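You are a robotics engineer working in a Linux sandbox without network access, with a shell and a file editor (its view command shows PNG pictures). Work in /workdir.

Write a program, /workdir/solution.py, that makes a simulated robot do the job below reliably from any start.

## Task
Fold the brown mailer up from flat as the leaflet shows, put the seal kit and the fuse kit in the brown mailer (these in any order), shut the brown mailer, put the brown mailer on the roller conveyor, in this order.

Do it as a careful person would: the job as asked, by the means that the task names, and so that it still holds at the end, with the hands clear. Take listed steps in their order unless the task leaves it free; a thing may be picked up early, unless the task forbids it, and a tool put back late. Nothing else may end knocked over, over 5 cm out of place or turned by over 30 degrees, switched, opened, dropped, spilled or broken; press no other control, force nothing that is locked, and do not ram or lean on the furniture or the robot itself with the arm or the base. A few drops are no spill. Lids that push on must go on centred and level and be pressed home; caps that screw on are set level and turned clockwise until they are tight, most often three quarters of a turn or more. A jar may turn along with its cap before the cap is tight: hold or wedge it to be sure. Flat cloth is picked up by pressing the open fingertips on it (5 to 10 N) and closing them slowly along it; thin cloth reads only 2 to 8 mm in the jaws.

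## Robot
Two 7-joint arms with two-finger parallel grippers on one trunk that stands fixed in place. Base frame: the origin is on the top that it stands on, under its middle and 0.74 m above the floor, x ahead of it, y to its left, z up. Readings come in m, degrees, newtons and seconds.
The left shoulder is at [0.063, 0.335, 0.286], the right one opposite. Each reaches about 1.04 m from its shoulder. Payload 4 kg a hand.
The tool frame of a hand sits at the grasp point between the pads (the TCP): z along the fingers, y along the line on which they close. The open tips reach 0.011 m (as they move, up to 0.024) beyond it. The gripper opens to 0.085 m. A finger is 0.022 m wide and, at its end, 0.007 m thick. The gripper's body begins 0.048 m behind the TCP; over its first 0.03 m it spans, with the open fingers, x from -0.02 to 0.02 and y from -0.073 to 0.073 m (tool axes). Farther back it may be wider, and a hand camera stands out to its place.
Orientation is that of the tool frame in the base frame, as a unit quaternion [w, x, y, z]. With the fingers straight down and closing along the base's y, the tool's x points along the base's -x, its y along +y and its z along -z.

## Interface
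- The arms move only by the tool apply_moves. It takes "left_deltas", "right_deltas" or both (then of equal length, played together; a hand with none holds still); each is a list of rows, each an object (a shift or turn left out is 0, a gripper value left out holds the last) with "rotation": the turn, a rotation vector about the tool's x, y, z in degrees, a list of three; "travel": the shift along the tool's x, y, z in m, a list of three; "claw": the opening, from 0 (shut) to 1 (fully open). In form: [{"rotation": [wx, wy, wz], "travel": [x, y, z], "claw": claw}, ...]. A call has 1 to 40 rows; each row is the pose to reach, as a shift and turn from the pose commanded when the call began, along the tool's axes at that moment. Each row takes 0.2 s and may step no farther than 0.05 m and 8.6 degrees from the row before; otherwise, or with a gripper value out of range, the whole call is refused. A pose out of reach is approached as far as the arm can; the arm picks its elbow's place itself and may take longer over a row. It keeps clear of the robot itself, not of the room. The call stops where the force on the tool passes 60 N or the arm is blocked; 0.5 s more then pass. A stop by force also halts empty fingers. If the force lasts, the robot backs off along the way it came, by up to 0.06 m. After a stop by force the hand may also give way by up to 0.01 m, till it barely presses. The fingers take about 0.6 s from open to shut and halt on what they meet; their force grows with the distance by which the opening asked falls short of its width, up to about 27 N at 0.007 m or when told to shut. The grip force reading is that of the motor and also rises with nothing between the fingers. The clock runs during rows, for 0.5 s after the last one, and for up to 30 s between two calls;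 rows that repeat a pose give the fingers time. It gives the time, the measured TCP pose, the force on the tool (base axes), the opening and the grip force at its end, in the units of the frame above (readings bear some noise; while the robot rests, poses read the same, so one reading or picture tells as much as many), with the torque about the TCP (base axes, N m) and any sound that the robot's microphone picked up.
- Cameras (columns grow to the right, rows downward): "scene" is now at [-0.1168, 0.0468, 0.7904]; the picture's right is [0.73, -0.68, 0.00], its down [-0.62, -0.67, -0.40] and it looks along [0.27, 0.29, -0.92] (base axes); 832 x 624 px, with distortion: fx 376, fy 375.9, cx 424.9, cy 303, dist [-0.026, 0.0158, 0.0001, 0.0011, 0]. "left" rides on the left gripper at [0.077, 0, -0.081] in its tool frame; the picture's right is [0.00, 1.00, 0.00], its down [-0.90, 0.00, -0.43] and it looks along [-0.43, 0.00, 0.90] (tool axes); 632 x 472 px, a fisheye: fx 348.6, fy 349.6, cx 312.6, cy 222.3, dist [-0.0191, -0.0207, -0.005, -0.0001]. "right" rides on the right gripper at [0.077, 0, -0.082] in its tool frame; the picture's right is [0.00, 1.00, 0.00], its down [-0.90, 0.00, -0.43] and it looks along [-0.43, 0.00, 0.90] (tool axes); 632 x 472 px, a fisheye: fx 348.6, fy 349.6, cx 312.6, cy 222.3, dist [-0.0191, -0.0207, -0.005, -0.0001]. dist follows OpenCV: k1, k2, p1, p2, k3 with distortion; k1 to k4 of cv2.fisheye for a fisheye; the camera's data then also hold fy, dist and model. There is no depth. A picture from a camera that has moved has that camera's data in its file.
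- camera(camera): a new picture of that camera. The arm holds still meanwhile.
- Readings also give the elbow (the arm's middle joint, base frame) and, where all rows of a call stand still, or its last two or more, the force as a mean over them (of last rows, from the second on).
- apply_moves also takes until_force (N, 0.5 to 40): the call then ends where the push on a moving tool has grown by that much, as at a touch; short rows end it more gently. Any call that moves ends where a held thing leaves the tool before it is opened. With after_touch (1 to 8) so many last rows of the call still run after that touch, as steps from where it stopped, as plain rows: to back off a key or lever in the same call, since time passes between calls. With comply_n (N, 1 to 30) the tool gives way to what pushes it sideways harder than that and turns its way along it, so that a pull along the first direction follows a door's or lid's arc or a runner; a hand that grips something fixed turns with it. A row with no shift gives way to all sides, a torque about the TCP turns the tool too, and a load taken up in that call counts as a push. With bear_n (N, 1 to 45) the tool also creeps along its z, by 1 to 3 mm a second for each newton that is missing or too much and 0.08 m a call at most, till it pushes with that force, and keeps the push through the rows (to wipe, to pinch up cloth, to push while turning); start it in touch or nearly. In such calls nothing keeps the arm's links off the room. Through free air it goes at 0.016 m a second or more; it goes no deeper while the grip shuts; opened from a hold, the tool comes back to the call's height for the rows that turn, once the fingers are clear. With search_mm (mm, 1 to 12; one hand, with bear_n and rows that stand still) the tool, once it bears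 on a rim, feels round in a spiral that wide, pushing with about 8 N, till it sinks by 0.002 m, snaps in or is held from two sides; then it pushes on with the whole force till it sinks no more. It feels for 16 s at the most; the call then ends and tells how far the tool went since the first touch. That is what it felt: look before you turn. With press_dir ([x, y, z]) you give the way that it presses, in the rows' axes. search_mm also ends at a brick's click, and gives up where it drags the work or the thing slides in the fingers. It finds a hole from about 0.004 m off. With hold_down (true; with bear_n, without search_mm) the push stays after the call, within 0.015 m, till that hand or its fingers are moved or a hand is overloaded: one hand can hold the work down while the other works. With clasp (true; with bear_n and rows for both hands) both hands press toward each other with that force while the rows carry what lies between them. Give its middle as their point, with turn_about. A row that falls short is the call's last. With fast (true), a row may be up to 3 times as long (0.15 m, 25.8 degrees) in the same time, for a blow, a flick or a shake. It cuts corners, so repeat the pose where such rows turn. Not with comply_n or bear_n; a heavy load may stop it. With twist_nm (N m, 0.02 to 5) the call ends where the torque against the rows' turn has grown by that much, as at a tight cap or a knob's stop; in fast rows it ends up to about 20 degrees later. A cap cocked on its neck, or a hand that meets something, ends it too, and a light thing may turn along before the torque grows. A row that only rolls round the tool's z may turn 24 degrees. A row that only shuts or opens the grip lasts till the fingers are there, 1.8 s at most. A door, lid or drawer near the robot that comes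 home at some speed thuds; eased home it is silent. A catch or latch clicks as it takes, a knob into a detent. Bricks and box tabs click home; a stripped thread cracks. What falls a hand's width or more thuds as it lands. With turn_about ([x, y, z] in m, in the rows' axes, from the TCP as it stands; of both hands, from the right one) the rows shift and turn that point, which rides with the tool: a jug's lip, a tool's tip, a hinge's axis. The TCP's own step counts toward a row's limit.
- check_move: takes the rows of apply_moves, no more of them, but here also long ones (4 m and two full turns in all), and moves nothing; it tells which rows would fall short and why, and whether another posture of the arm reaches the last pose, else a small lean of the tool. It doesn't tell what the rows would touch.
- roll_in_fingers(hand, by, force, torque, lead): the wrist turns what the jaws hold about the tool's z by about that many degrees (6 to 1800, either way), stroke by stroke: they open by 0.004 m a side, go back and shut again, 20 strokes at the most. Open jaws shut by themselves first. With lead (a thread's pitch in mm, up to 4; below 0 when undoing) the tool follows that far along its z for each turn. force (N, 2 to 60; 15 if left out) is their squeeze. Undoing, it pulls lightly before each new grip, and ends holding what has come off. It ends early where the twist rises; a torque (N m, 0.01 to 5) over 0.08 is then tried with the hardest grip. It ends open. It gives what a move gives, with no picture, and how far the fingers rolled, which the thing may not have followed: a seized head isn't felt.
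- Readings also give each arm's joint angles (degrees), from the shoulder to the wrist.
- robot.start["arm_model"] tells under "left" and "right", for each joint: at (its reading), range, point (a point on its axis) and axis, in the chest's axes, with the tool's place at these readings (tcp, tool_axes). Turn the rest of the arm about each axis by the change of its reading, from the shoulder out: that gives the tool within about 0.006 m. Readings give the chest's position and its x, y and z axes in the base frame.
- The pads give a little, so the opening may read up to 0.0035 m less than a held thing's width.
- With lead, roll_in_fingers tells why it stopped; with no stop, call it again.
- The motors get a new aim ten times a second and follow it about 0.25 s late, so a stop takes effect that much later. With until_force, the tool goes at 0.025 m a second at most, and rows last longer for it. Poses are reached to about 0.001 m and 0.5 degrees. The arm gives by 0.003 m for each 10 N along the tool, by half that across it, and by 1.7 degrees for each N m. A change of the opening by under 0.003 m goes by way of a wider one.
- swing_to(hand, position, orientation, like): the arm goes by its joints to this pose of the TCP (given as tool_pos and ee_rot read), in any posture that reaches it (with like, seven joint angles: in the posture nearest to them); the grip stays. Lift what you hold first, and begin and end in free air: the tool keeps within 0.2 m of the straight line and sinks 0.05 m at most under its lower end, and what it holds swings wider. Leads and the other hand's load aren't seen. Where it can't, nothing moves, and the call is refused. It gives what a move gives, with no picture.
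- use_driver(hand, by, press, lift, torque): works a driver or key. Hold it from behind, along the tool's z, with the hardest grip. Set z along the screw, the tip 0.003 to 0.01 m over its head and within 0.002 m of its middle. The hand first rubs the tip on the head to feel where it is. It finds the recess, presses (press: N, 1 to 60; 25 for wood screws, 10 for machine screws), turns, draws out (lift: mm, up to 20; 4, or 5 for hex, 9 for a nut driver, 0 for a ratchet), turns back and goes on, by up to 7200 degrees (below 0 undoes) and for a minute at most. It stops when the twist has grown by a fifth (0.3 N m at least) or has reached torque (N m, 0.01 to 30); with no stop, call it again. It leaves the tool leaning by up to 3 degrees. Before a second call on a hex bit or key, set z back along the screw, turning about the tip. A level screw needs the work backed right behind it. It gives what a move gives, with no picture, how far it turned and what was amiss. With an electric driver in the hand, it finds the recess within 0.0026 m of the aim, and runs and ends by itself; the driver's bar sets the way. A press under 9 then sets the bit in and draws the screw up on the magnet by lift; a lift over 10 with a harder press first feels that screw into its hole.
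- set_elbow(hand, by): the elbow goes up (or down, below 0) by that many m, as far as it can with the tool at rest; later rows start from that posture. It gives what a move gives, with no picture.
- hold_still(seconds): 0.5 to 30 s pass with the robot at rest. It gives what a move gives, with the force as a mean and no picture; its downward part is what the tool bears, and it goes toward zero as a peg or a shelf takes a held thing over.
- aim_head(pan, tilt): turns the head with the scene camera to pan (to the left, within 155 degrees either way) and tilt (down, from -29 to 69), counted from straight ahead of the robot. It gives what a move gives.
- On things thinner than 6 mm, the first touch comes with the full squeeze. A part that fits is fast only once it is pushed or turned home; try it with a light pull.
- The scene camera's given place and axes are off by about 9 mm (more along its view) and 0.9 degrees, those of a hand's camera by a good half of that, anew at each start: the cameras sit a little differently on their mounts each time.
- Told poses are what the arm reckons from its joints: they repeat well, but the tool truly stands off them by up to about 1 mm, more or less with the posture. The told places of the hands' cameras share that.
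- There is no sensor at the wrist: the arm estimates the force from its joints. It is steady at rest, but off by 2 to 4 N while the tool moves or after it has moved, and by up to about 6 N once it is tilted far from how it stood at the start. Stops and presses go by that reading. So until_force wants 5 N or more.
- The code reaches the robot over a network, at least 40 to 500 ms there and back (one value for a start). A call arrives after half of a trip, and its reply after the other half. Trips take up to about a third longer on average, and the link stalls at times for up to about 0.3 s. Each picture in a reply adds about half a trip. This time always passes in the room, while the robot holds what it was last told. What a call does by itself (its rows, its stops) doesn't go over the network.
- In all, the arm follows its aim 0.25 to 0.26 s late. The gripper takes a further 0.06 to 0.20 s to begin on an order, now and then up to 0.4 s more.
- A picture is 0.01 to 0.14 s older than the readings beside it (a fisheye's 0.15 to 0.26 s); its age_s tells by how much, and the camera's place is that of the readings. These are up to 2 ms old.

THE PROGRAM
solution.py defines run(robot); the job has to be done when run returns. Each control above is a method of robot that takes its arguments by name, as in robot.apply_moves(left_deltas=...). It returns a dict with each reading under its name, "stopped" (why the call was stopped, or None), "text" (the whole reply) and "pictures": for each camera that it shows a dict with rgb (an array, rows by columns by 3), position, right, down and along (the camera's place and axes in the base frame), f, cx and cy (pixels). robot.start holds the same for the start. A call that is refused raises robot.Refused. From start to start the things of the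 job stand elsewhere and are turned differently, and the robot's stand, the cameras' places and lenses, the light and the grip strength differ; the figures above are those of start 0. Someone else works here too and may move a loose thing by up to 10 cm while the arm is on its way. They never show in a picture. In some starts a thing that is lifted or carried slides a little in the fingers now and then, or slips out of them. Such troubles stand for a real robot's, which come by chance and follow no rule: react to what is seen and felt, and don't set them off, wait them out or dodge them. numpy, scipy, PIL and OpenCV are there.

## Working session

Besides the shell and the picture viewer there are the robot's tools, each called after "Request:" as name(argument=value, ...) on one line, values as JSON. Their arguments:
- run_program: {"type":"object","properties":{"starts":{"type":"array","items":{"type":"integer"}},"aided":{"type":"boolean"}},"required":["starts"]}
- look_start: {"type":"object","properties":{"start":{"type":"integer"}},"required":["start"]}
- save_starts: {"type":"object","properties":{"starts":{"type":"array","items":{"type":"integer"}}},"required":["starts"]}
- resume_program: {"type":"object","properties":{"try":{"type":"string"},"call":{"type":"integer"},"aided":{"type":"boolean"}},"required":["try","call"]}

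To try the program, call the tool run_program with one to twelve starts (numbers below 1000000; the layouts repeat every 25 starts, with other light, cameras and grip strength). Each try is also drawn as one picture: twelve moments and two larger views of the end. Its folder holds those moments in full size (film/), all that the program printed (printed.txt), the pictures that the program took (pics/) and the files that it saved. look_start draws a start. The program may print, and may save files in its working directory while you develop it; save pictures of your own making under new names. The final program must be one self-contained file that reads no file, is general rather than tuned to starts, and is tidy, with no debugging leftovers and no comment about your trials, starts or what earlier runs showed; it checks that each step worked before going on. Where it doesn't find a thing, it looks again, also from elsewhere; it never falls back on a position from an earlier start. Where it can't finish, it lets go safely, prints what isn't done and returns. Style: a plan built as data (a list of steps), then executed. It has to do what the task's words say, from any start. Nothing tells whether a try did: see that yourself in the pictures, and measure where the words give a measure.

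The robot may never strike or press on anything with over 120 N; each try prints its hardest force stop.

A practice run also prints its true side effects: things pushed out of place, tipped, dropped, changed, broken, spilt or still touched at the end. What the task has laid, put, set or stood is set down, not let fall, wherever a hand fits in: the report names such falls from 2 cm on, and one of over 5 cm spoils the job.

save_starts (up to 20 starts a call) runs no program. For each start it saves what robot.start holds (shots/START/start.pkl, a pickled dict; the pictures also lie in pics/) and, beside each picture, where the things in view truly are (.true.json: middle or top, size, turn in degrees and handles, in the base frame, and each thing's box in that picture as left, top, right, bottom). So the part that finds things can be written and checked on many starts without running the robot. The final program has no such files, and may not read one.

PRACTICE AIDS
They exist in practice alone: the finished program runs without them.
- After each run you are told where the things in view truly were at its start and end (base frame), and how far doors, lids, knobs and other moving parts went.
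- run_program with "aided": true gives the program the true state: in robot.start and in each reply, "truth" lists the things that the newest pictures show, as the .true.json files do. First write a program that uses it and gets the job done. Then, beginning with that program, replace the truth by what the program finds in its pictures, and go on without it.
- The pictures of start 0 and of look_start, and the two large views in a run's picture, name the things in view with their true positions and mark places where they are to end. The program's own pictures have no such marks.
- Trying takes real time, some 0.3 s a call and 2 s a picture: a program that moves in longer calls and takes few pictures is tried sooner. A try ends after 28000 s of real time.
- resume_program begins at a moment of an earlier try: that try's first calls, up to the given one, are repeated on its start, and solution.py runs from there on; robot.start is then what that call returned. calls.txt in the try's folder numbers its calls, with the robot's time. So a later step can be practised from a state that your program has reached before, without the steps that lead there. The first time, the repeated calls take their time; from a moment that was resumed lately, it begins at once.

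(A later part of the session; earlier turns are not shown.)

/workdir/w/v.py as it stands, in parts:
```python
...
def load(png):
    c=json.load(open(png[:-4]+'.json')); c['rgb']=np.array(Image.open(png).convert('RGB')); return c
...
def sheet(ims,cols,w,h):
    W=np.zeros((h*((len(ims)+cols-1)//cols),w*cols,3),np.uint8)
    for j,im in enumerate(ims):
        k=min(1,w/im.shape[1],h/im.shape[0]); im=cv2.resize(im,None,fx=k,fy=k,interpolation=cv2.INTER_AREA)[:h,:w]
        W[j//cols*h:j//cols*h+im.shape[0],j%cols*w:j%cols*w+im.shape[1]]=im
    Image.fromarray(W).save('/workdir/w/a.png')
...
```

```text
truly, at the end (base frame, m): brown mailer right wall top middle [0.18, 0.49, 0.11], turned to 93.0 degrees (shut 90.0, open 0.0); brown mailer back wall middle [0.233, 0.576, 0.081], turned to 91.3 degrees (shut 90.0, open 0.0); brown mailer lid middle [0.18, 0.576, 0.11], turned to 88.9 degrees (shut 90.0, open 0.0); brown mailer right lid wing middle [0.18, 0.5, 0.089], turned to 94.2 degrees (shut 90.0, open 0.0); brown mailer right outer wall middle [0.18, 0.487, 0.081], turned to 89.5 degrees (shut 90.0, open 0.0); first dispatch roller middle [0.337, 0.575, 0.038], turned to 0.0 degrees (shut 0.0, open 360.0); second dispatch roller middle [0.306, 0.575, 0.038], turned to 0.0 degrees (shut 0.0, open 360.0); third dispatch roller middle [0.275, 0.575, 0.038], turned to 0.0 degrees (shut 0.0, open 360.0); fourth dispatch roller middle [0.244, 0.575, 0.038], turned to 0.0 degrees (shut 0.0, open 360.0); brown mailer left wall top middle [0.179, 0.661, 0.11], turned to 93.1 degrees (shut 90.0, open 0.0); fifth dispatch roller middle [0.213, 0.575, 0.038], turned to -6.1 degrees (shut 0.0, open 360.0); brown mailer left inner wall middle [0.179, 0.657, 0.081], turned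 to 86.2 degrees (shut 90.0, open 0.0); sixth dispatch roller middle [0.182, 0.575, 0.038], turned to 1.3 degrees (shut 0.0, open 360.0); brown mailer front wall middle [0.124, 0.575, 0.081], turned to 87.3 degrees (shut 90.0, open 0.0); brown mailer left outer wall middle [0.179, 0.664, 0.081], turned to 89.6 degrees (shut 90.0, open 0.0); seventh dispatch roller middle [0.151, 0.575, 0.038], turned to 1.5 degrees (shut 0.0, open 360.0)
truly, parts that move: brown mailer left front ear turns from 90 (shut) to 0 (open) degrees: -0 at the start, -51.9 to 151.6 on the way, 89.5 at the end; brown mailer left wall top turns from 90 (shut) to 0 (open) degrees: 0 at the start, 0 to 97.7 on the way, 93.1 at the end; brown mailer left outer wall turns from 90 (shut) to 0 (open) degrees: -0 at the start, -0 to 90.4 on the way, 89.6 at the end; brown mailer left inner wall turns from 90 (shut) to 0 (open) degrees: 0 at the start, 0 to 110.2 on the way, 86.2 at the end; brown mailer front wall turns from 90 (shut) to 0 (open) degrees: 0 at the start, 0 to 152.9 on the way, 87.3 at the end; first dispatch roller turns from 0 (shut) to 360 (open) degrees: 0 at the start, 0 to 0 on the way, 0 at the end; second dispatch roller turns from 0 (shut) to 360 (open) degrees: 0 at the start, 0 to 0 on the way, 0 at the end; brown mailer left back ear turns from 90 (shut) to 0 (open) degrees: 0 at the start, -71.5 to 152.6 on the way, 89.4 at the end
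Could not put the fuse kit aside: the fuse kit is not between the fingers.
The mailer is folded, packed, shut and on the conveyor.

start 124: the program ran to its end; ended at 1432 s after 646 calls; force stops 0; side effects: none; picture: runs/044_start124/film.png
truly, at the start (base frame, m): brown mailer middle [0.203, 0.161, 0.002], turned 88.0 degrees; seal kit middle [0.16, -0.252, 0.009], turned -121.0 degrees; brown mailer inside top [0.199, 0.161, 0.003], turned 88.0 degrees; fuse kit middle [0.084, -0.107, 0.009], turned -111.0 degrees; roller conveyor top [0.035, 0.575, 0.05], turned 90.0 degrees; first dispatch roller middle [0.237, 0.575, 0.038], turned to 0.0 degrees (shut 0.0, open 360.0); brown mailer left front ear middle [0.282, 0.05, 0.002], turned to -0.0 degrees (shut 90.0, open 0.0); second dispatch roller middle [0.206, 0.575, 0.038], turned to 0.0 degrees (shut 0.0, open 360.0); third dispatch roller middle [0.175, 0.575, 0.038], turned to 0.0 degrees (shut 0.0, open 360.0); brown mailer left wall top middle [0.198, 0.01, 0.002], turned to 0.0 degrees (shut 90.0, open 0.0); brown mailer left inner wall middle [0.197, -0.022, 0.002], turned to 0.0 degrees (shut 90.0, open 0.0); brown mailer left outer wall middle [0.199, 0.043, 0.002], turned to -0.0 degrees (shut 90.0, open 0.0); brown mailer front wall middle [0.286, 0.159, 0.002], turned to -0.0 degrees (shut 90.0, open 0.0); fourth dispatch roller middle [0.144, 0.575, 0.038], turned to 0.0 degrees (shut 0.0, open 360.0); fifth dispatch roller middle [0.113, 0.575, 0.038], turned to 0.0 degrees (shut 0.0, open 360.0); brown mailer right inner wall middle [0.209, 0.344, 0.002], turned to 0.0 degrees (shut 90.0, open 0.0)
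truly, at the end (base frame, m): roller conveyor top [0.035, 0.575, 0.05], turned 90.0 degrees; brown mailer right wall top middle [0.171, 0.49, 0.11], turned to 93.2 degrees (shut 90.0, open 0.0); brown mailer back wall middle [0.224, 0.575, 0.081], turned to 91.3 degrees (shut 90.0, open 0.0); brown mailer lid middle [0.171, 0.575, 0.109], turned to 90.1 degrees (shut 90.0, open 0.0); brown mailer right lid wing middle [0.171, 0.5, 0.088], turned to 94.7 degrees (shut 90.0, open 0.0); brown mailer right outer wall middle [0.171, 0.487, 0.081], turned to 89.5 degrees (shut 90.0, open 0.0); first dispatch roller middle [0.237, 0.575, 0.038], turned to 0.0 degrees (shut 0.0, open 360.0); brown mailer left wall top middle [0.171, 0.661, 0.11], turned to 93.2 degrees (shut 90.0, open 0.0); second dispatch roller middle [0.206, 0.575, 0.038], turned to -6.2 degrees (shut 0.0, open 360.0); third dispatch roller middle [0.175, 0.575, 0.038], turned to -5.9 degrees (shut 0.0, open 360.0); brown mailer left inner wall middle [0.171, 0.657, 0.081], turned to 86.1 degrees (shut 90.0, open 0.0); brown mailer front wall middle [0.115, 0.575, 0.081], turned to 86.8 degrees (shut 90.0, open 0.0); brown mailer left outer wall middle [0.171, 0.664, 0.081], turned to 89.6 degrees (shut 90.0, open 0.0); fourth dispatch roller middle [0.144, 0.575, 0.038], turned to -4.7 degrees (shut 0.0, open 360.0); fifth dispatch roller middle [0.113, 0.575, 0.038], turned to 0.0 degrees (shut 0.0, open 360.0); sixth dispatch roller middle [0.082, 0.575, 0.038], turned to 0.0 degrees (shut 0.0, open 360.0)
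truly, parts that move: first dispatch roller turns from 0 (shut) to 360 (open) degrees: 0 at the start, 0 to 0 on the way, 0 at the end; brown mailer left front ear turns from 90 (shut) to 0 (open) degrees: -0 at the start, -53 to 152.3 on the way, 89.4 at the end; second dispatch roller turns from 0 (shut) to 360 (open) degrees: 0 at the start, -6.2 to 0 on the way, -6.2 at the end; third dispatch roller turns from 0 (shut) to 360 (open) degrees: 0 at the start, -5.9 to 0 on the way, -5.9 at the end; brown mailer left wall top turns from 90 (shut) to 0 (open) degrees: 0 at the start, 0 to 97.9 on the way, 93.2 at the end; brown mailer left inner wall turns from 90 (shut) to 0 (open) degrees: 0 at the start, 0 to 107.6 on the way, 86.1 at the end; brown mailer left outer wall turns from 90 (shut) to 0 (open) degrees: -0 at the start, -0 to 90.4 on the way, 89.6 at the end; brown mailer front wall turns from 90 (shut) to 0 (open) degrees: -0 at the start, -0 to 153.2 on the way, 86.8 at the end
The mailer is folded, packed, shut and on the conveyor.
```

```bash
cd /workdir; ls runs/044_start102 runs/044_start102/pics | head -30; ls runs/044_start102/pics | wc -l; sed -n '380,470p' runs/044_start102/calls.txt | cut -c1-200; cat w/r.py
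```

```text
runs/044_start102:
calls.txt
film
film.png
pics
printed.txt
solution.py

runs/044_start102/pics:
000_left.json
000_left.png
000_right.json
000_right.png
000_scene.json
000_scene.png
010_scene.json
010_scene.png
016_left.json
016_left.png
022_left.json
022_left.png
032_right.json
032_right.png
038_right.json
038_right.png
043_scene.json
043_scene.png
044_scene.json
044_scene.png
045_scene.json
232
380 920.9 s camera
381 921.4 s camera
382 921.8 s camera
383 922.5 s camera
384 924.7 s apply_moves
385 929.5 s swing_to
386 931.5 s apply_moves
387 931.7 s camera
388 932.1 s camera
389 935.6 s apply_moves
390 937.5 s apply_moves
391 946.3 s apply_moves
392 952.8 s apply_moves
393 954.5 s apply_moves
394 955.9 s apply_moves
395 957.6 s apply_moves
396 960.3 s swing_to
397 961.5 s apply_moves
398 961.7 s camera
399 963.1 s apply_moves
400 970.2 s swing_to
401 972.1 s apply_moves
402 973.4 s apply_moves
403 973.7 s camera
404 974.0 s camera
405 982.3 s apply_moves
406 984.6 s apply_moves
407 986.3 s apply_moves
408 986.6 s camera
409 987.0 s camera
410 988.4 s apply_moves
411 995.2 s swing_to
412 997.1 s apply_moves
413 999.3 s apply_moves
414 1007.4 s apply_moves
415 1010.2 s apply_moves
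416 1012.3 s apply_moves
417 1020.5 s apply_moves
418 1023.2 s apply_moves
419 1024.7 s apply_moves
420 1026.6 s apply_moves
421 1033.6 s swing_to
422 1034.7 s apply_moves
423 1035.8 s apply_moves
424 1037.6 s apply_moves
425 1039.1 s apply_moves
426 1046.3 s swing_to
427 1047.4 s apply_moves
428 1047.7 s camera
429 1048.2 s camera
430 1048.6 s camera
431 1049.2 s camera
432 1050.6 s apply_moves
433 1057.7 s swing_to
434 1059.7 s apply_moves
435 1060.8 s apply_moves
436 1061.0 s camera
437 1061.4 s camera
438 1069.3 s apply_moves
439 1071.8 s apply_moves
440 1073.6 s apply_moves
441 1073.8 s camera
442 1074.2 s camera
443 1075.7 s apply_moves
444 1078.7 s swing_to
445 1080.6 s apply_moves
446 1081.9 s apply_moves
447 1083.1 s apply_moves
448 1084.2 s apply_moves
449 1086.0 s apply_moves
450 1087.2 s apply_moves
451 1089.1 s apply_moves
452 1090.4 s apply_moves
453 1093.8 s apply_moves
454 1098.5 s apply_moves
455 1105.3 s apply_moves
456 1109.0 s apply_moves
457 1110.5 s apply_moves
458 1116.5 s swing_to
459 1118.4 s apply_moves
460 1123.0 s apply_moves
461 1128.1 s apply_moves
462 1129.5 s apply_moves
463 1131.0 s apply_moves
464 1133.0 s apply_moves
465 1134.4 s apply_moves
466 1137.3 s apply_moves
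467 1139.1 s apply_moves
468 1142.0 s swing_to
469 1143.2 s apply_moves
470 1144.3 s apply_moves
from v import *
import re
class Run:
    def __init__(s,run):
        s.run=run; s.D=dataset(run); s.log=open(f'/workdir/runs/{run}/log.txt').read().split('\n')
        s.E=sorted((pickle.load(open(f,'rb')) for f in glob.glob(f'/workdir/runs/{run}/eyes_*.pkl')),key=lambda e:e['n'])
        s.mounts,s.greys=s.E[-1]['mounts'],s.E[-1]['greys']; s.clutter=None
        s.steps=[(int(l.split()[0]),l.split(None,3)[3].strip()) for l in s.log if ' == #' in l]
        s.end=int([l for l in s.log if l.endswith('END')][0].split()[0])
        t=[int(l.split()[0]) for l in s.log if 'mounts' in l][0]; d=[d for d in s.D if d['cam']=='scene' and d['t']<=t+1][-1]; v=s.view(d)
        m=cv2.dilate(v.covered(V.mailer_sheets({}),d['pose']),np.ones((15,15)))
        s.clutter=cv2.dilate(cv2.morphologyEx(v.mask(V.BROWN)*(1-m),cv2.MORPH_OPEN,np.ones((5,5))),np.ones((5,5)))
    def view(s,d):
        v=V.View(d['cam'],load(d['f']),s.greys[d['cam']],s.mounts[d['cam']])
        if d['cam']=='scene' and s.clutter is not None: v.clutter=s.clutter
        return v
    def at(s,t0,t1=None,cam=None): return [d for d in s.D if t0-1<=d['t']<=(t1 or t0)+1 and cam in (None,d['cam'])]
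    def after(s,word):
        """the scene,left,right pictures that close each step with this word"""
        out=[]
        for k,(t,n) in enumerate(s.steps):
            if word in n:
                e=s.steps[k+1][0] if k+1<len(s.steps) else s.end; I=[i for i in range(len(s.D)-2) if [d['cam'] for d in s.D[i:i+3]]==['scene','left','right'] and t+5<s.D[i]['t']<=e+1]
                if I: out.append((n,s.D[I[-1]:I[-1]+3],s.E[k-1],s.E[k]))
        return out
RUNS=sorted(r.split('/')[-1] for r in glob.glob('/workdir/runs/042_*'))
```

View /workdir/runs/044_start102/film.png

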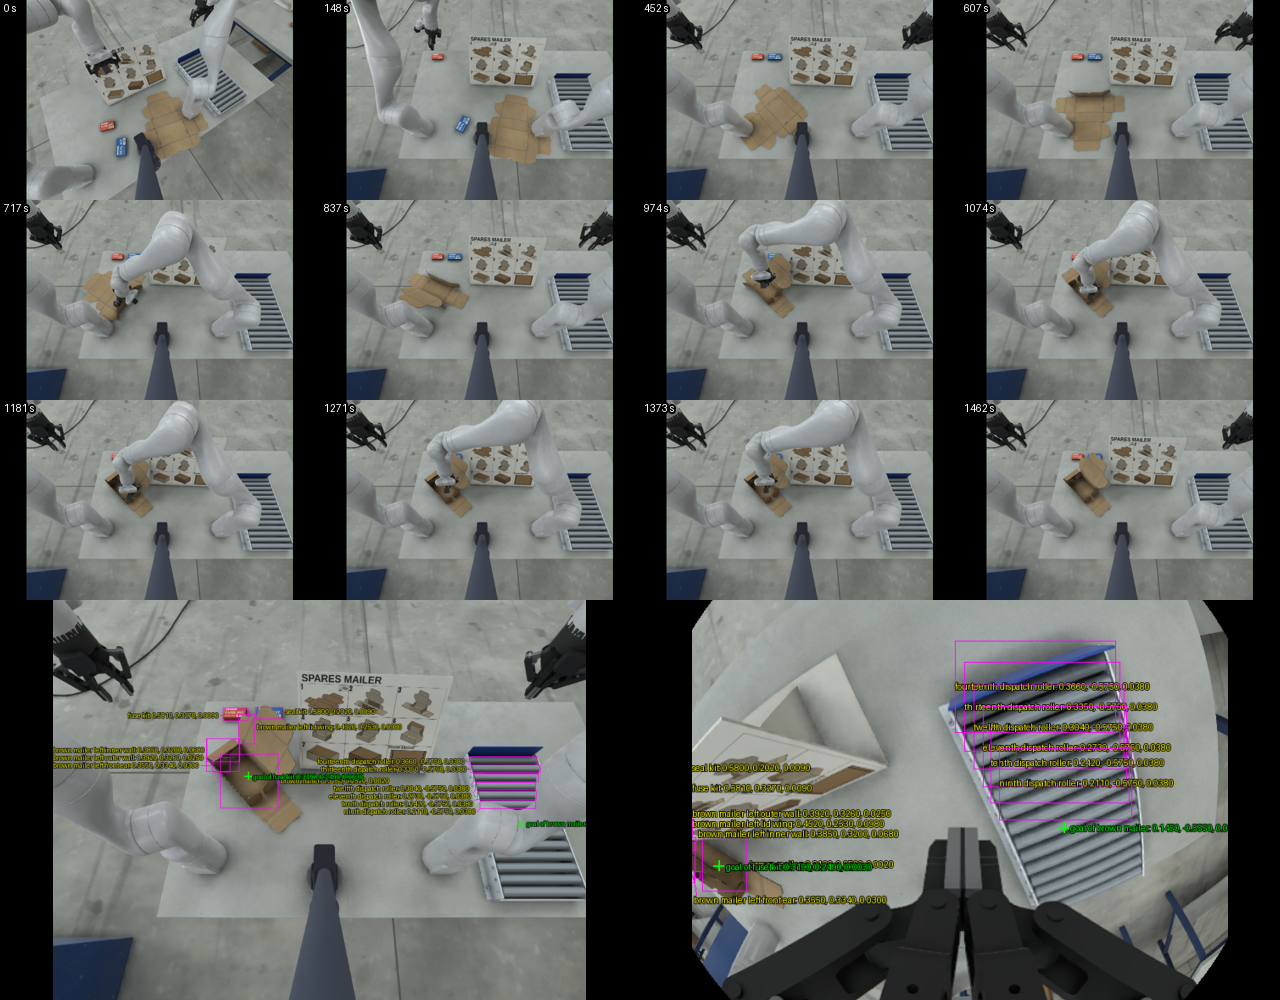

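```bash
cd /workdir; sed -n '470,600p' runs/044_start102/calls.txt | awk '{printf "%s:%s:%s ", $1,$2,substr($4,1,4)}'; echo; ls runs/044_start102/pics/*.png | awk -F/ '{print $4}' | tail -48 | tr '\n' ' '; cat runs/044_start102/pics/428_scene.json | head -c 900; cat w/v.py | head -60; cat s/dev.py
```

```text
470:1144.3:appl 471:1146.0:appl 472:1147.6:appl 473:1154.7:swin 474:1155.8:appl 475:1156.1:came 476:1156.6:came 477:1157.0:came 478:1158.4:appl 479:1165.5:swin 480:1167.5:appl 481:1168.6:appl 482:1168.8:came 483:1169.2:came 484:1177.1:appl 485:1179.3:appl 486:1181.1:appl 487:1181.3:came 488:1181.7:came 489:1183.0:appl 490:1185.9:swin 491:1187.9:appl 492:1189.2:appl 493:1190.3:appl 494:1191.5:appl 495:1193.5:appl 496:1194.7:appl 497:1198.4:appl 498:1199.7:appl 499:1203.1:appl 500:1207.8:appl 501:1214.5:appl 502:1218.3:appl 503:1220.0:appl 504:1225.7:swin 505:1227.7:appl 506:1232.2:appl 507:1236.0:appl 508:1239.8:appl 509:1241.3:appl 510:1244.2:swin 511:1245.4:appl 512:1246.5:appl 513:1248.0:appl 514:1249.6:appl 515:1256.7:swin 516:1257.9:appl 517:1258.1:came 518:1258.7:came 519:1259.0:came 520:1260.4:appl 521:1267.4:swin 522:1269.4:appl 523:1270.5:appl 524:1270.8:came 525:1271.2:came 526:1279.0:appl 527:1281.4:appl 528:1283.1:appl 529:1283.3:came 530:1283.7:came 531:1285.4:appl 532:1288.4:swin 533:1290.3:appl 534:1291.6:appl 535:1292.8:appl 536:1293.9:appl 537:1295.7:appl 538:1296.8:appl 539:1300.8:appl 540:1302.1:appl 541:1305.2:appl 542:1310.0:appl 543:1316.7:appl 544:1320.7:appl 545:1322.4:appl 546:1328.1:swin 547:1330.0:appl 548:1334.6:appl 549:1338.3:appl 550:1342.1:appl 551:1343.6:appl 552:1346.6:swin 553:1347.8:appl 554:1348.9:appl 555:1350.5:appl 556:1352.0:appl 557:1359.0:swin 558:1360.2:appl 559:1360.4:came 560:1360.9:came 561:1361.3:came 562:1362.7:appl 563:1369.7:swin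 564:1371.6:appl 565:1372.8:appl 566:1373.0:came 567:1373.4:came 568:1381.3:appl 569:1383.7:appl 570:1385.4:appl 571:1385.8:came 572:1386.2:came 573:1387.4:appl 574:1390.4:swin 575:1392.3:appl 576:1393.7:appl 577:1394.8:appl 578:1396.0:appl 579:1397.7:appl 580:1398.8:appl 581:1402.8:appl 582:1404.1:appl 583:1407.5:appl 584:1412.2:appl 585:1418.9:appl 586:1422.5:appl 587:1424.0:appl 588:1429.8:swin 589:1431.7:appl 590:1436.2:appl 591:1440.0:appl 592:1443.8:appl 593:1445.3:appl 594:1448.3:swin 595:1449.6:appl 596:1450.7:appl 597:1452.2:appl 598:1453.8:appl 599:1460.8:swin 600:1461.9:appl 
373_scene.png 377_scene.png 378_right.png 387_scene.png 392_scene.png 393_right.png 397_scene.png 398_right.png 418_scene.png 419_left.png 420_right.png 421_scene.png 425_scene.png 426_left.png 436_scene.png 441_scene.png 442_right.png 446_scene.png 447_right.png 467_scene.png 468_left.png 469_right.png 470_scene.png 475_scene.png 476_right.png 480_scene.png 481_right.png 515_scene.png 516_left.png 517_right.png 522_scene.png 523_right.png 527_scene.png 528_right.png 558_scene.png 559_left.png 560_right.png 565_scene.png 566_right.png 570_scene.png 571_right.png 601_scene.png 602_left.png 603_right.png 608_scene.png 609_right.png 613_scene.png 614_right.png import sys,json,pickle,glob,time,types,numpy as np,cv2
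sys.path.insert(0,'/workdir/w')
from PIL import Image
V=types.ModuleType('V'); exec(''.join(open(f).read() for f in ['/workdir/s/a_core.py','/workdir/s/b_model.py','/workdir/s/b_vision.py']),V.__dict__)
np.set_printoptions(suppress=True,precision=2,linewidth=200)
def load(png):
    c=json.load(open(png[:-4]+'.json')); c['rgb']=np.array(Image.open(png).convert('RGB')); return c
def things(p):
    T=json.load(open(p)) if isinstance(p,str) else p; T=T['things'] if isinstance(T,dict) else T
    return {t['name']:t for t in T}
def grey(p):
    a=p['rgb'].reshape(-1,3); return np.median(a[a.min(1)>60],0)
def tf(t): return V.Frame(*t['centre'][:2],t['yaw'])
def err(a,b,sym=360): return np.array([1000*(a.x-b.x),1000*(a.y-b.y),(a.yaw-b.yaw+sym/2)%sym-sym/2])
def draw(view,sheets,frame,colour,sc=2,pad=30):
    n,f,px,nm=view.outline(sheets,frame); ok=set(view.matches(sheets,frame,colour,3)[0])
    im=cv2.resize(view.picture['rgb'],None,fx=sc,fy=sc,interpolation=cv2.INTER_CUBIC)
    for p,o in zip(px,n):
        cv2.circle(im,tuple(np.int32(((p+.5)*sc-.5)*4)),3,(0,255,0) if o in ok else (255,0,0),-1,cv2.LINE_AA,2)
    if not len(n): return im
    lo=np.maximum(0,px.min(0)-pad).astype(int)*sc; hi=(px.max(0)+pad).astype(int)*sc
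    return im[lo[1]:hi[1],lo[0]:hi[0]]
def sheet(ims,cols,w,h):
    W=np.zeros((h*((len(ims)+cols-1)//cols),w*cols,3),np.uint8)
    for j,im in enumerate(ims):
        k=min(1,w/im.shape[1],h/im.shape[0]); im=cv2.resize(im,None,fx=k,fy=k,interpolation=cv2.INTER_AREA)[:h,:w]
        W[j//cols*h:j//cols*h+im.shape[0],j%cols*w:j%cols*w+im.shape[1]]=im
    Image.fromarray(W).save('/workdir/w/a.png')
Z=np.zeros(6)
F=V.Frame
NAME={'front wall':'front','back wall':'back','lid':'lid','tuck flap':'tuck'}
for sd,w in ((1,'right'),(-1,'left')):
    NAME.update({w+' front ear':('front ear',sd),w+' back ear':('back ear',sd),w+' outer wall':('outer',sd),w+' wall top':('rim',sd),w+' inner wall':('inner',sd),w+' lid wing':('wing',sd)})
def true_pose(T):
    b=tf(T['brown mailer']); d=np.zeros(2); w=0
    for k in ('front ear','back ear','outer wall','wall top','inner wall','lid wing'):
        a,c=T.get('brown mailer right '+k),T.get('brown mailer left '+k)
        if a and c:
            if k in('front ear','back ear','outer wall','lid wing'): v=np.subtract(a['pivot'],c['pivot'])[:2]; d+=v*np.linalg.norm(v)
            if abs(a['now']-c['now'])<0.3 and (k[0]=='o' or (k[0] in 'wi' and abs(a['centre'][2]-c['centre'][2])<0.001)): v=np.subtract(a['centre'],c['centre'])[:2]; d+=v*np.linalg.norm(v)
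    y=np.degrees(np.arctan2(d[1],d[0])) if d.any() else b.yaw
    return b._replace(yaw=b.yaw+np.clip(V.wrap(y-b.yaw),-.5,.5))
def dataset(run):
    S=pickle.load(open(f'/workdir/runs/{run}/shots.pkl','rb')); fs=[f for f in sorted(glob.glob(f'/workdir/runs/{run}/pics/*.png'))]
    if len(fs)>len(S): fs=[f for f in fs if '/000_' not in f][-len(S):]
    folds={n:0.0 for n in NAME.values()}; out=[]; pose=None
    for f,(c,t,cam,tr) in zip(fs,S):
        assert c in f,(f,c); T=things(tr)
        for k,n in NAME.items():
            if 'brown mailer '+k in T: folds[n]=T['brown mailer '+k]['now']
        if 'brown mailer' in T: pose=true_pose(T)
        out.append(dict(f=f,cam=c,t=t,pose=pose,folds=dict(folds),T=T))
    return out
def greys(s): return {n:grey(p) for n,p in pickle.load(open(f'/workdir/shots/{s}/start.pkl','rb'))['pictures'].items()}

class Bot:
    def __init__(s,n): s.start=pickle.load(open(f'/workdir/shots/{n}/start.pkl','rb')); s.pics=dict(s.start['pictures'])
    def camera(s,camera): return {'pictures':{camera:s.pics[camera]}}
def eyes_for(n):
    e=V.Eyes(Bot(n),None); e.views_from=lambda *a:[]; return e


# ================================================================ DEV HOOKS (not in the final build)
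import pickle as _pk, traceback as _tb, time as _tm
np.set_printoptions(suppress=True,precision=4,linewidth=200)
DEV=dict(LAST=99,CHEAT=True,T={},folds={},shots=[],t=0.0,pose=None,shown={})
_LOG=open('log.txt','w')
def log(*a): print(f"{DEV['t']:6.0f}",*a,file=_LOG,flush=True)
NAME={'front wall':'front','back wall':'back','lid':'lid','tuck flap':'tuck'}
for _s,_w in ((1,'right'),(-1,'left')):
    NAME.update({_w+' front ear':('front ear',_s),_w+' back ear':('back ear',_s),_w+' outer wall':('outer',_s),_w+' wall top':('rim',_s),_w+' inner wall':('inner',_s),_w+' lid wing':('wing',_s)})
def short(n): return n if isinstance(n,str) else ''.join(w[0] for w in n[0].split())+'+-'[n[1]<0]
def _tf(t): return Frame(*t['centre'][:2],t['yaw'])
def _true_pose(T):
    b=_tf(T['brown mailer']); d=np.zeros(2)
    for k in ('front ear','back ear','outer wall','lid wing'):
        a,c=T.get('brown mailer right '+k),T.get('brown mailer left '+k)
        if a and c: v=np.subtract(a['pivot'],c['pivot'])[:2]; d+=v*np.linalg.norm(v)
    y=np.degrees(np.arctan2(d[1],d[0])) if d.any() else b.yaw
    return b._replace(yaw=b.yaw+np.clip(wrap(y-b.yaw),-.5,.5))
def _err(a,b,sym=360): return 'e(%.1f %.1f %.1f)'%(1000*(a.x-b.x),1000*(a.y-b.y),(a.yaw-b.yaw+sym/2)%sym-sym/2) if a and b else 'e?'
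def _f(a): return '(%.3f %.3f %.1f)'%tuple(a) if a else 'None'
def _where(): return '<'.join(f'{f.name}:{f.lineno}' for f in _tb.extract_stack()[::-1] if f.name not in('_where','call','play','move','note','feel','expect','_expect','<lambda>','perform','_perform','persist','run','_run') and 'solution' in f.filename)[:70]
def _take(truth):
    T={t['name']:t for t in (truth['things'] if isinstance(truth,dict) else truth)}
    DEV['T'].update(T)
    for k,n in NAME.items():
        if 'brown mailer '+k in T: DEV['folds'][n]=T['brown mailer '+k]['now']
    if 'brown mailer' in T: DEV['pose']=_true_pose(T)
def _changes():
    o=''
    for n,v in DEV['folds'].items():
        if abs(v-DEV['shown'].get(n,0))>2.5: o+=f' {short(n)}={v:.0f}'; DEV['shown'][n]=v
    p=DEV['pose']
    if p and not p.near(DEV['shown'].get('pose',Frame(9,9,0)),0.002,1): o+=' at'+_f(p); DEV['shown']['pose']=p
    if DEV['T'].get('brown mailer',{}).get('tilt',0)>1: o+=' tilt %s'%DEV['T']['brown mailer']['tilt']
    return o
class Proxy:
    def __init__(s,r): s._r=r; s.start=r.start; s.Refused=r.Refused; s.n=0
    def __getattr__(s,name):
        def call(**k):
            s.n+=1
            try: r=getattr(s._r,name)(**k)
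            except s.Refused as e: log('  REFUSED',name,str(e)[:150],_where()); raise
            DEV['t']=r.get('time',DEV['t'])
            if r.get('truth'): _take(r['truth'])
            if name=='camera':
                c=k['camera']; DEV['shots'].append((c,round(DEV['t']),{a:v for a,v in r['pictures'][c].items() if a!='rgb'},r.get('truth',[])))
            if r.get('heard'): log('  heard',r['heard'],_where())
            if r.get('stopped') and not ('until_force' in k and 'grown' in str(r['stopped'])+'grown'): log('  stop',str(r['stopped'])[:110],_where())
            for a,v in r.items():
                if 'reach' in a or 'clear' in a: log('  !',a[:30],str(v)[:110],_where())
            ch=_changes()
            if ch or ('latch_side' in _where() and min(r.get(h+'_force',[0,0,0])[2] for h in HANDS)>15): log(f'   #{s.n}',name[:6],_where()[:40],'|',ch,*['F%.0f'%np.linalg.norm(r[h+'_force']) for h in HANDS if h+'_force' in r])
            return r
        return call
def _patch(owner,name):
    def deco(fn):
        old=owner[name] if isinstance(owner,dict) else getattr(owner,name)
        new=lambda *a,**k:fn(old,*a,**k)
        owner.__setitem__(name,new) if isinstance(owner,dict) else setattr(owner,name,new)
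    return deco
G=globals()
@_patch(G,'expect')
def _expect(old,c,m):
    if not c: log('  EXPECT',m,_where())
    return old(c,m)
@_patch(Eyes,'find_mailer')
def _find(old,e,expected=()):
    t0=_tm.process_time(); b=old(e,expected); TF=DEV['folds']
    bad={n:(round(v),round(TF[n])) for n,v in e.folds.items() if n in TF and (abs(v-TF[n])>4 or n in dict(expected))}
    log('  find',_f(b),_err(b,DEV['pose']),' '.join(f'{short(n)}={a}/{c}' for n,(a,c) in bad.items()),'cpu%.1f'%(_tm.process_time()-t0))
    for n,(a,c) in bad.items():
        if abs(a-c)>9:
            log('  BADFOLD',short(n),a,c)
            if DEV['CHEAT']: e.folds[n]=c
    return b
@_patch(Eyes,'confirm')
def _confirm(old,e,hand):
    seen=[]; ag=View.agreement
    def spy(v,*a): r=ag(v,*a); seen.append(tuple(map(int,r))); return r
    View.agreement=spy
    try: old(e,hand)
    except Trouble:
        if DEV['pose'] and DEV['pose'].near(e.box,0.004,2):
            log('  FALSE ALARM')
            if not DEV['CHEAT']: raise
        else: raise
    finally: View.agreement=ag; log('  confirm',*seen,_err(e.box,DEV['pose']))
_kit_in=Eyes.kit_in
def _kit(view,kit,near,d):
    p=_kit_in(view,kit,near,d); t=DEV['T'].get(kit.name); log('  kit',view.camera,kit.name,_f(p),_err(p,t and _tf(t),180)); return p
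Eyes.kit_in=staticmethod(_kit)
@_patch(Eyes,'slip_of')
def _slip(old,e,hand,kit,place,base):
    v=old(e,hand,kit,place,base); t=DEV['T'].get(kit.name)
    if not t: log('  slip %.1f'%(1000*v)); return v
    d=(vec(*t['centre'])-place.point(0,0,base+KIT_HEIGHT/2))@place.axes; log('  slip %.1f'%(1000*v),'true',(1000*d).round(1),'tilt',t.get('tilt'))
    if abs(v-d[0])>0.005:
        log('  BADSLIP')
        if DEV['CHEAT']: return d[0]
    return v
@_patch(Eyes,'find_conveyor')
def _conv(old,e):
    p=old(e); t=DEV['T'].get('roller conveyor'); log('  conveyor',_f(p),t and t['top']); return p
@_patch(Eyes,'calibrate')
def _cal(old,e,n):
    t0=_tm.process_time(); old(e,n); log('  mounts',*[f'{c} {(m[:3]*1000).round(1)} {np.degrees(m[3:]).round(2)}' for c,m in e.mounts.items()],'cpu%.0f'%(_tm.process_time()-t0))
for _n in ('is_packed','is_on_conveyor','leaflet_ahead'):
    @_patch(Eyes,_n)
    def _b(old,*a,_n=_n): r=old(*a); log('  '+_n,r); return r
@_patch(Flap,'get_under')
def _under(old,f):
    h=f.hinge; old(f); log('  edge felt %.1f mm'%(1000*(f.hinge.point(0,0,0)-h.point(0,0,0))@h.way(0,1,0)))
@_patch(G,'make_plan')
def _plan(old,*a): return old(*a)[:DEV['LAST']]
@_patch(G,'perform')
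def _perform(old,arms,eyes,step,again):
    log(f'== #{arms.robot.n}',step.says,step.args[:2] if step.folds else '','AGAIN' if again else '')
    try: return old(arms,eyes,step,again)
    finally:
        _pk.dump(DEV['shots'],open('shots.pkl','wb'))
        _pk.dump(dict(n=arms.robot.n,box=tuple(eyes.box),folds=eyes.folds,mounts=eyes.mounts,greys=eyes.greys,kits={k.name:tuple(v) for k,v in eyes.kits.items()}),open(f'eyes_{arms.robot.n}.pkl','wb'))
@_patch(G,'run')
def _run(old,robot):
    if robot.start.get('truth'): _take(robot.start['truth'])
    try: old(Proxy(robot))
    except Exception: log(_tb.format_exc()); raise
    finally: _pk.dump(DEV['shots'],open('shots.pkl','wb')); log('END')cat: runs/044_start102/pics/428_scene.json: No such file or directory
```

```bash
cd /workdir/w; cat > t1.py <<'E'
from v import *
d='/workdir/runs/044_start102/pics/'
ims=[]
for n,box in (('467_scene',(150,150,400,380)),('480_scene',(150,150,400,380)),('515_scene',(150,150,400,380)),('558_scene',(150,150,400,380)),('601_scene',(150,150,400,380)),('613_scene',(150,150,400,380))):
    im=load(d+n+'.png')['rgb'][box[1]:box[3],box[0]:box[2]]; ims.append(cv2.resize(im,None,fx=2,fy=2,interpolation=cv2.INTER_CUBIC))
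for n in ('481_right','528_right','516_left'): ims.append(load(d+n+'.png')['rgb'])
sheet(ims,3,500,460)
E
python3 t1.py; cat mock.py | head -70
```

```text
import sys,types,json,glob,traceback,itertools,numpy as np
from scipy.spatial.transform import Rotation as Rot
S=types.ModuleType('S')
for f in sorted(glob.glob('/workdir/s/[a-e]_*.py')): exec(compile(open(f).read(),f,'exec'),S.__dict__)
F=S.Frame; FAILS=[]
def soft(c,m):
    if not c and ('reach' in m or 'room' in m or 'no way' in m): FAILS.append(m)
S.expect=soft
LEAF={2:(0.442,-0.133,-93),3:(0.468,-0.208,-98),19:(0.475,-0.188,-95)}
def board(b,L):  # balls vs leaflet (local y away from the robot)
    f=F(*L); q=(b[:,:3]-f.point(0,0,0))@f.axes; u,x,z=q.T; x=x+0.0965
    t=np.clip(x*0.49+z*0.872,0,0.305); d=np.hypot(x-0.49*t,z-0.872*t); d=np.where((x>0)&(x<0.193)&(z<x*1.78)&(z<0.265),0,d)
    v=np.min(np.hypot(d,np.maximum(0,abs(u)-0.21))-b[:,3]); return v if v!=0 else -0.05
def boxdist(b,f,hx,hy,hz):
    q=(b[:,:3]-f.point(0,0,0))@f.axes; d=np.maximum(0,np.c_[abs(q[:,0])-hx,abs(q[:,1])-hy,q[:,2]-hz]); return np.min(np.linalg.norm(d,axis=1)-b[:,3])
def layout(s):
    T={}
    for f in glob.glob(f'/workdir/shots/{s}/pics/*.true.json'):
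        J=json.load(open(f)); T.update({t['name']:t for t in (J['things'] if isinstance(J,dict) else J)})
    fr=lambda t:F(*t['centre'][:2],t['yaw'])
    return fr(T['brown mailer']),{k:fr(T[k.name]) for k in (S.FUSE_KIT,S.SEAL_KIT)},F(*T['roller conveyor']['top'][:2],0)
class FakeEyes:
    def __init__(s,m,box,kits): s.m=m; s.box=box; s.kits=dict(kits); s.true=dict(kits); s.folds={}; s.packed=set()
    def find_mailer(s,expected=()): s.folds.update(expected); s.m.mailer(s.box); return s.box
    def confirm(s,h): pass
    def calibrate(s,n): pass
    def slip_of(s,*a): return 0
    def view(s,c): pass
    def kit_in(s,v,kit,near,d): s.true.pop(kit,0); (d<0.1) and s.true.update({kit:near}); return near
    def place_of(s,k): s.kits[k]=s.true[k]; return s.true[k]
    def is_packed(s,k): return k not in s.true
    def is_on_conveyor(s,p): return True
class Mock:
    Refused=RuntimeError
    def __init__(s,box,kits={},conv=None,leaf=None):
        s.P={h:S.Pose(F(*S.shoulder(h)[:2],25*S.SIGN[h]).point(.34,0,.34),F(0,0,25*S.SIGN[h]).down(S.X),0) for h in S.HANDS}; s.t=0; s.start=s.reply(); s.log={}; s.q={}; s.where={}
        s.leaf,s.conv=leaf,conv; s.eyes=FakeEyes(s,box,kits); s.arms=S.Arms(s)
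    def reply(s,stop=None):
        r=dict(stopped=stop,time=s.t,text='',heard='click click')
        for h,p in s.P.items():
            x,y,z,w=Rot.from_matrix(p.axes).as_quat(); r.update({h+'_tool_pos':p.p,h+'_ee_rot':[w,x,y,z],h+'_width':max(.0097,p.claw*.085),h+'_force':[0,0,0]})
        return r
    def low(s,k,v,h=None):
        if v<s.log.get(k,9):
            s.log[k]=v
            if v<0.006: s.where[k]=([f'{f.name}:{f.lineno}' for f in traceback.extract_stack() if '/s/' in f.filename and f.name not in('play','move','perform')][-2:],s.P[h].tip.round(3) if h else '')
    def mailer(s,box,folds=None,base=0):
        pts=S.placed(S.mailer_sheets(folds or s.eyes.folds),box).points+base*S.UP; b=np.c_[pts,np.zeros(len(pts))]
        if s.leaf: s.low('M.leaf',board(b,s.leaf))
        for k in s.eyes.true: s.low('M.kit',boxdist(b,s.eyes.true[k],k.length/2,k.width/2,0.017))
        if s.conv: s.low('M.conv',boxdist(b,s.conv,0.215,0.118,0.06))
        hi=pts[pts[:,2]>0.006]
        if len(hi): s.low('M.post',min(np.hypot(np.hypot(hi[:,0]-x,hi[:,1]-y),np.maximum(0,np.maximum(hi[:,2]-t,bo-hi[:,2]))).min()-r for x,y,r,bo,t in S.POSTS))
    def check(s,hs):
        B={}
        for h,p in s.P.items():
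            f=S.posture(h,p)
            if f is None: s.low(h[0]+'.reach',-1,h); return
            B[h]=S.arm_balls(h,p,f[1],f[2])
            if h in hs:
                m=S.JOINT_LIMITS-abs(f[0])
                for j in (0,3,5,6): s.low(f'{h[0]}.J{j+1}',m[j]/1000,h)
                if h in s.q and abs(s.q[h]-f[0]).max()>100: s.low(h[0]+'.JUMP',-1,h)
                s.q[h]=f[0]; L=S.JOINT_LIMITS.copy(); S.JOINT_LIMITS+=999; s.low(h[0]+'.post',S.leeway(h,p),h); S.JOINT_LIMITS[:]=L
                if s.leaf: s.low(h[0]+'.leaf',board(B[h],s.leaf),h)
                if p.tip[2]<0.06 and not (s.eyes.kits.keys()!=s.eyes.true.keys() and p.claw<0.01):
                    for k in s.eyes.kits: s.low(h[0]+'.kit',boxdist(B[h],s.eyes.kits[k],k.length/2,k.width/2,0.017),h)
        a,b=B.values(); s.low('arms',(np.linalg.norm(a[:,None,:3]-b[None,:,:3],axis=2)-a[:,None,3]-b[None,:,3]).min(),list(hs)[0])
    def apply_moves(s,left_deltas=None,right_deltas=None,until_force=None,**kw):
        D={h:d for h,d in (('left',left_deltas),('right',right_deltas)) if d}; P0=dict(s.P)
```

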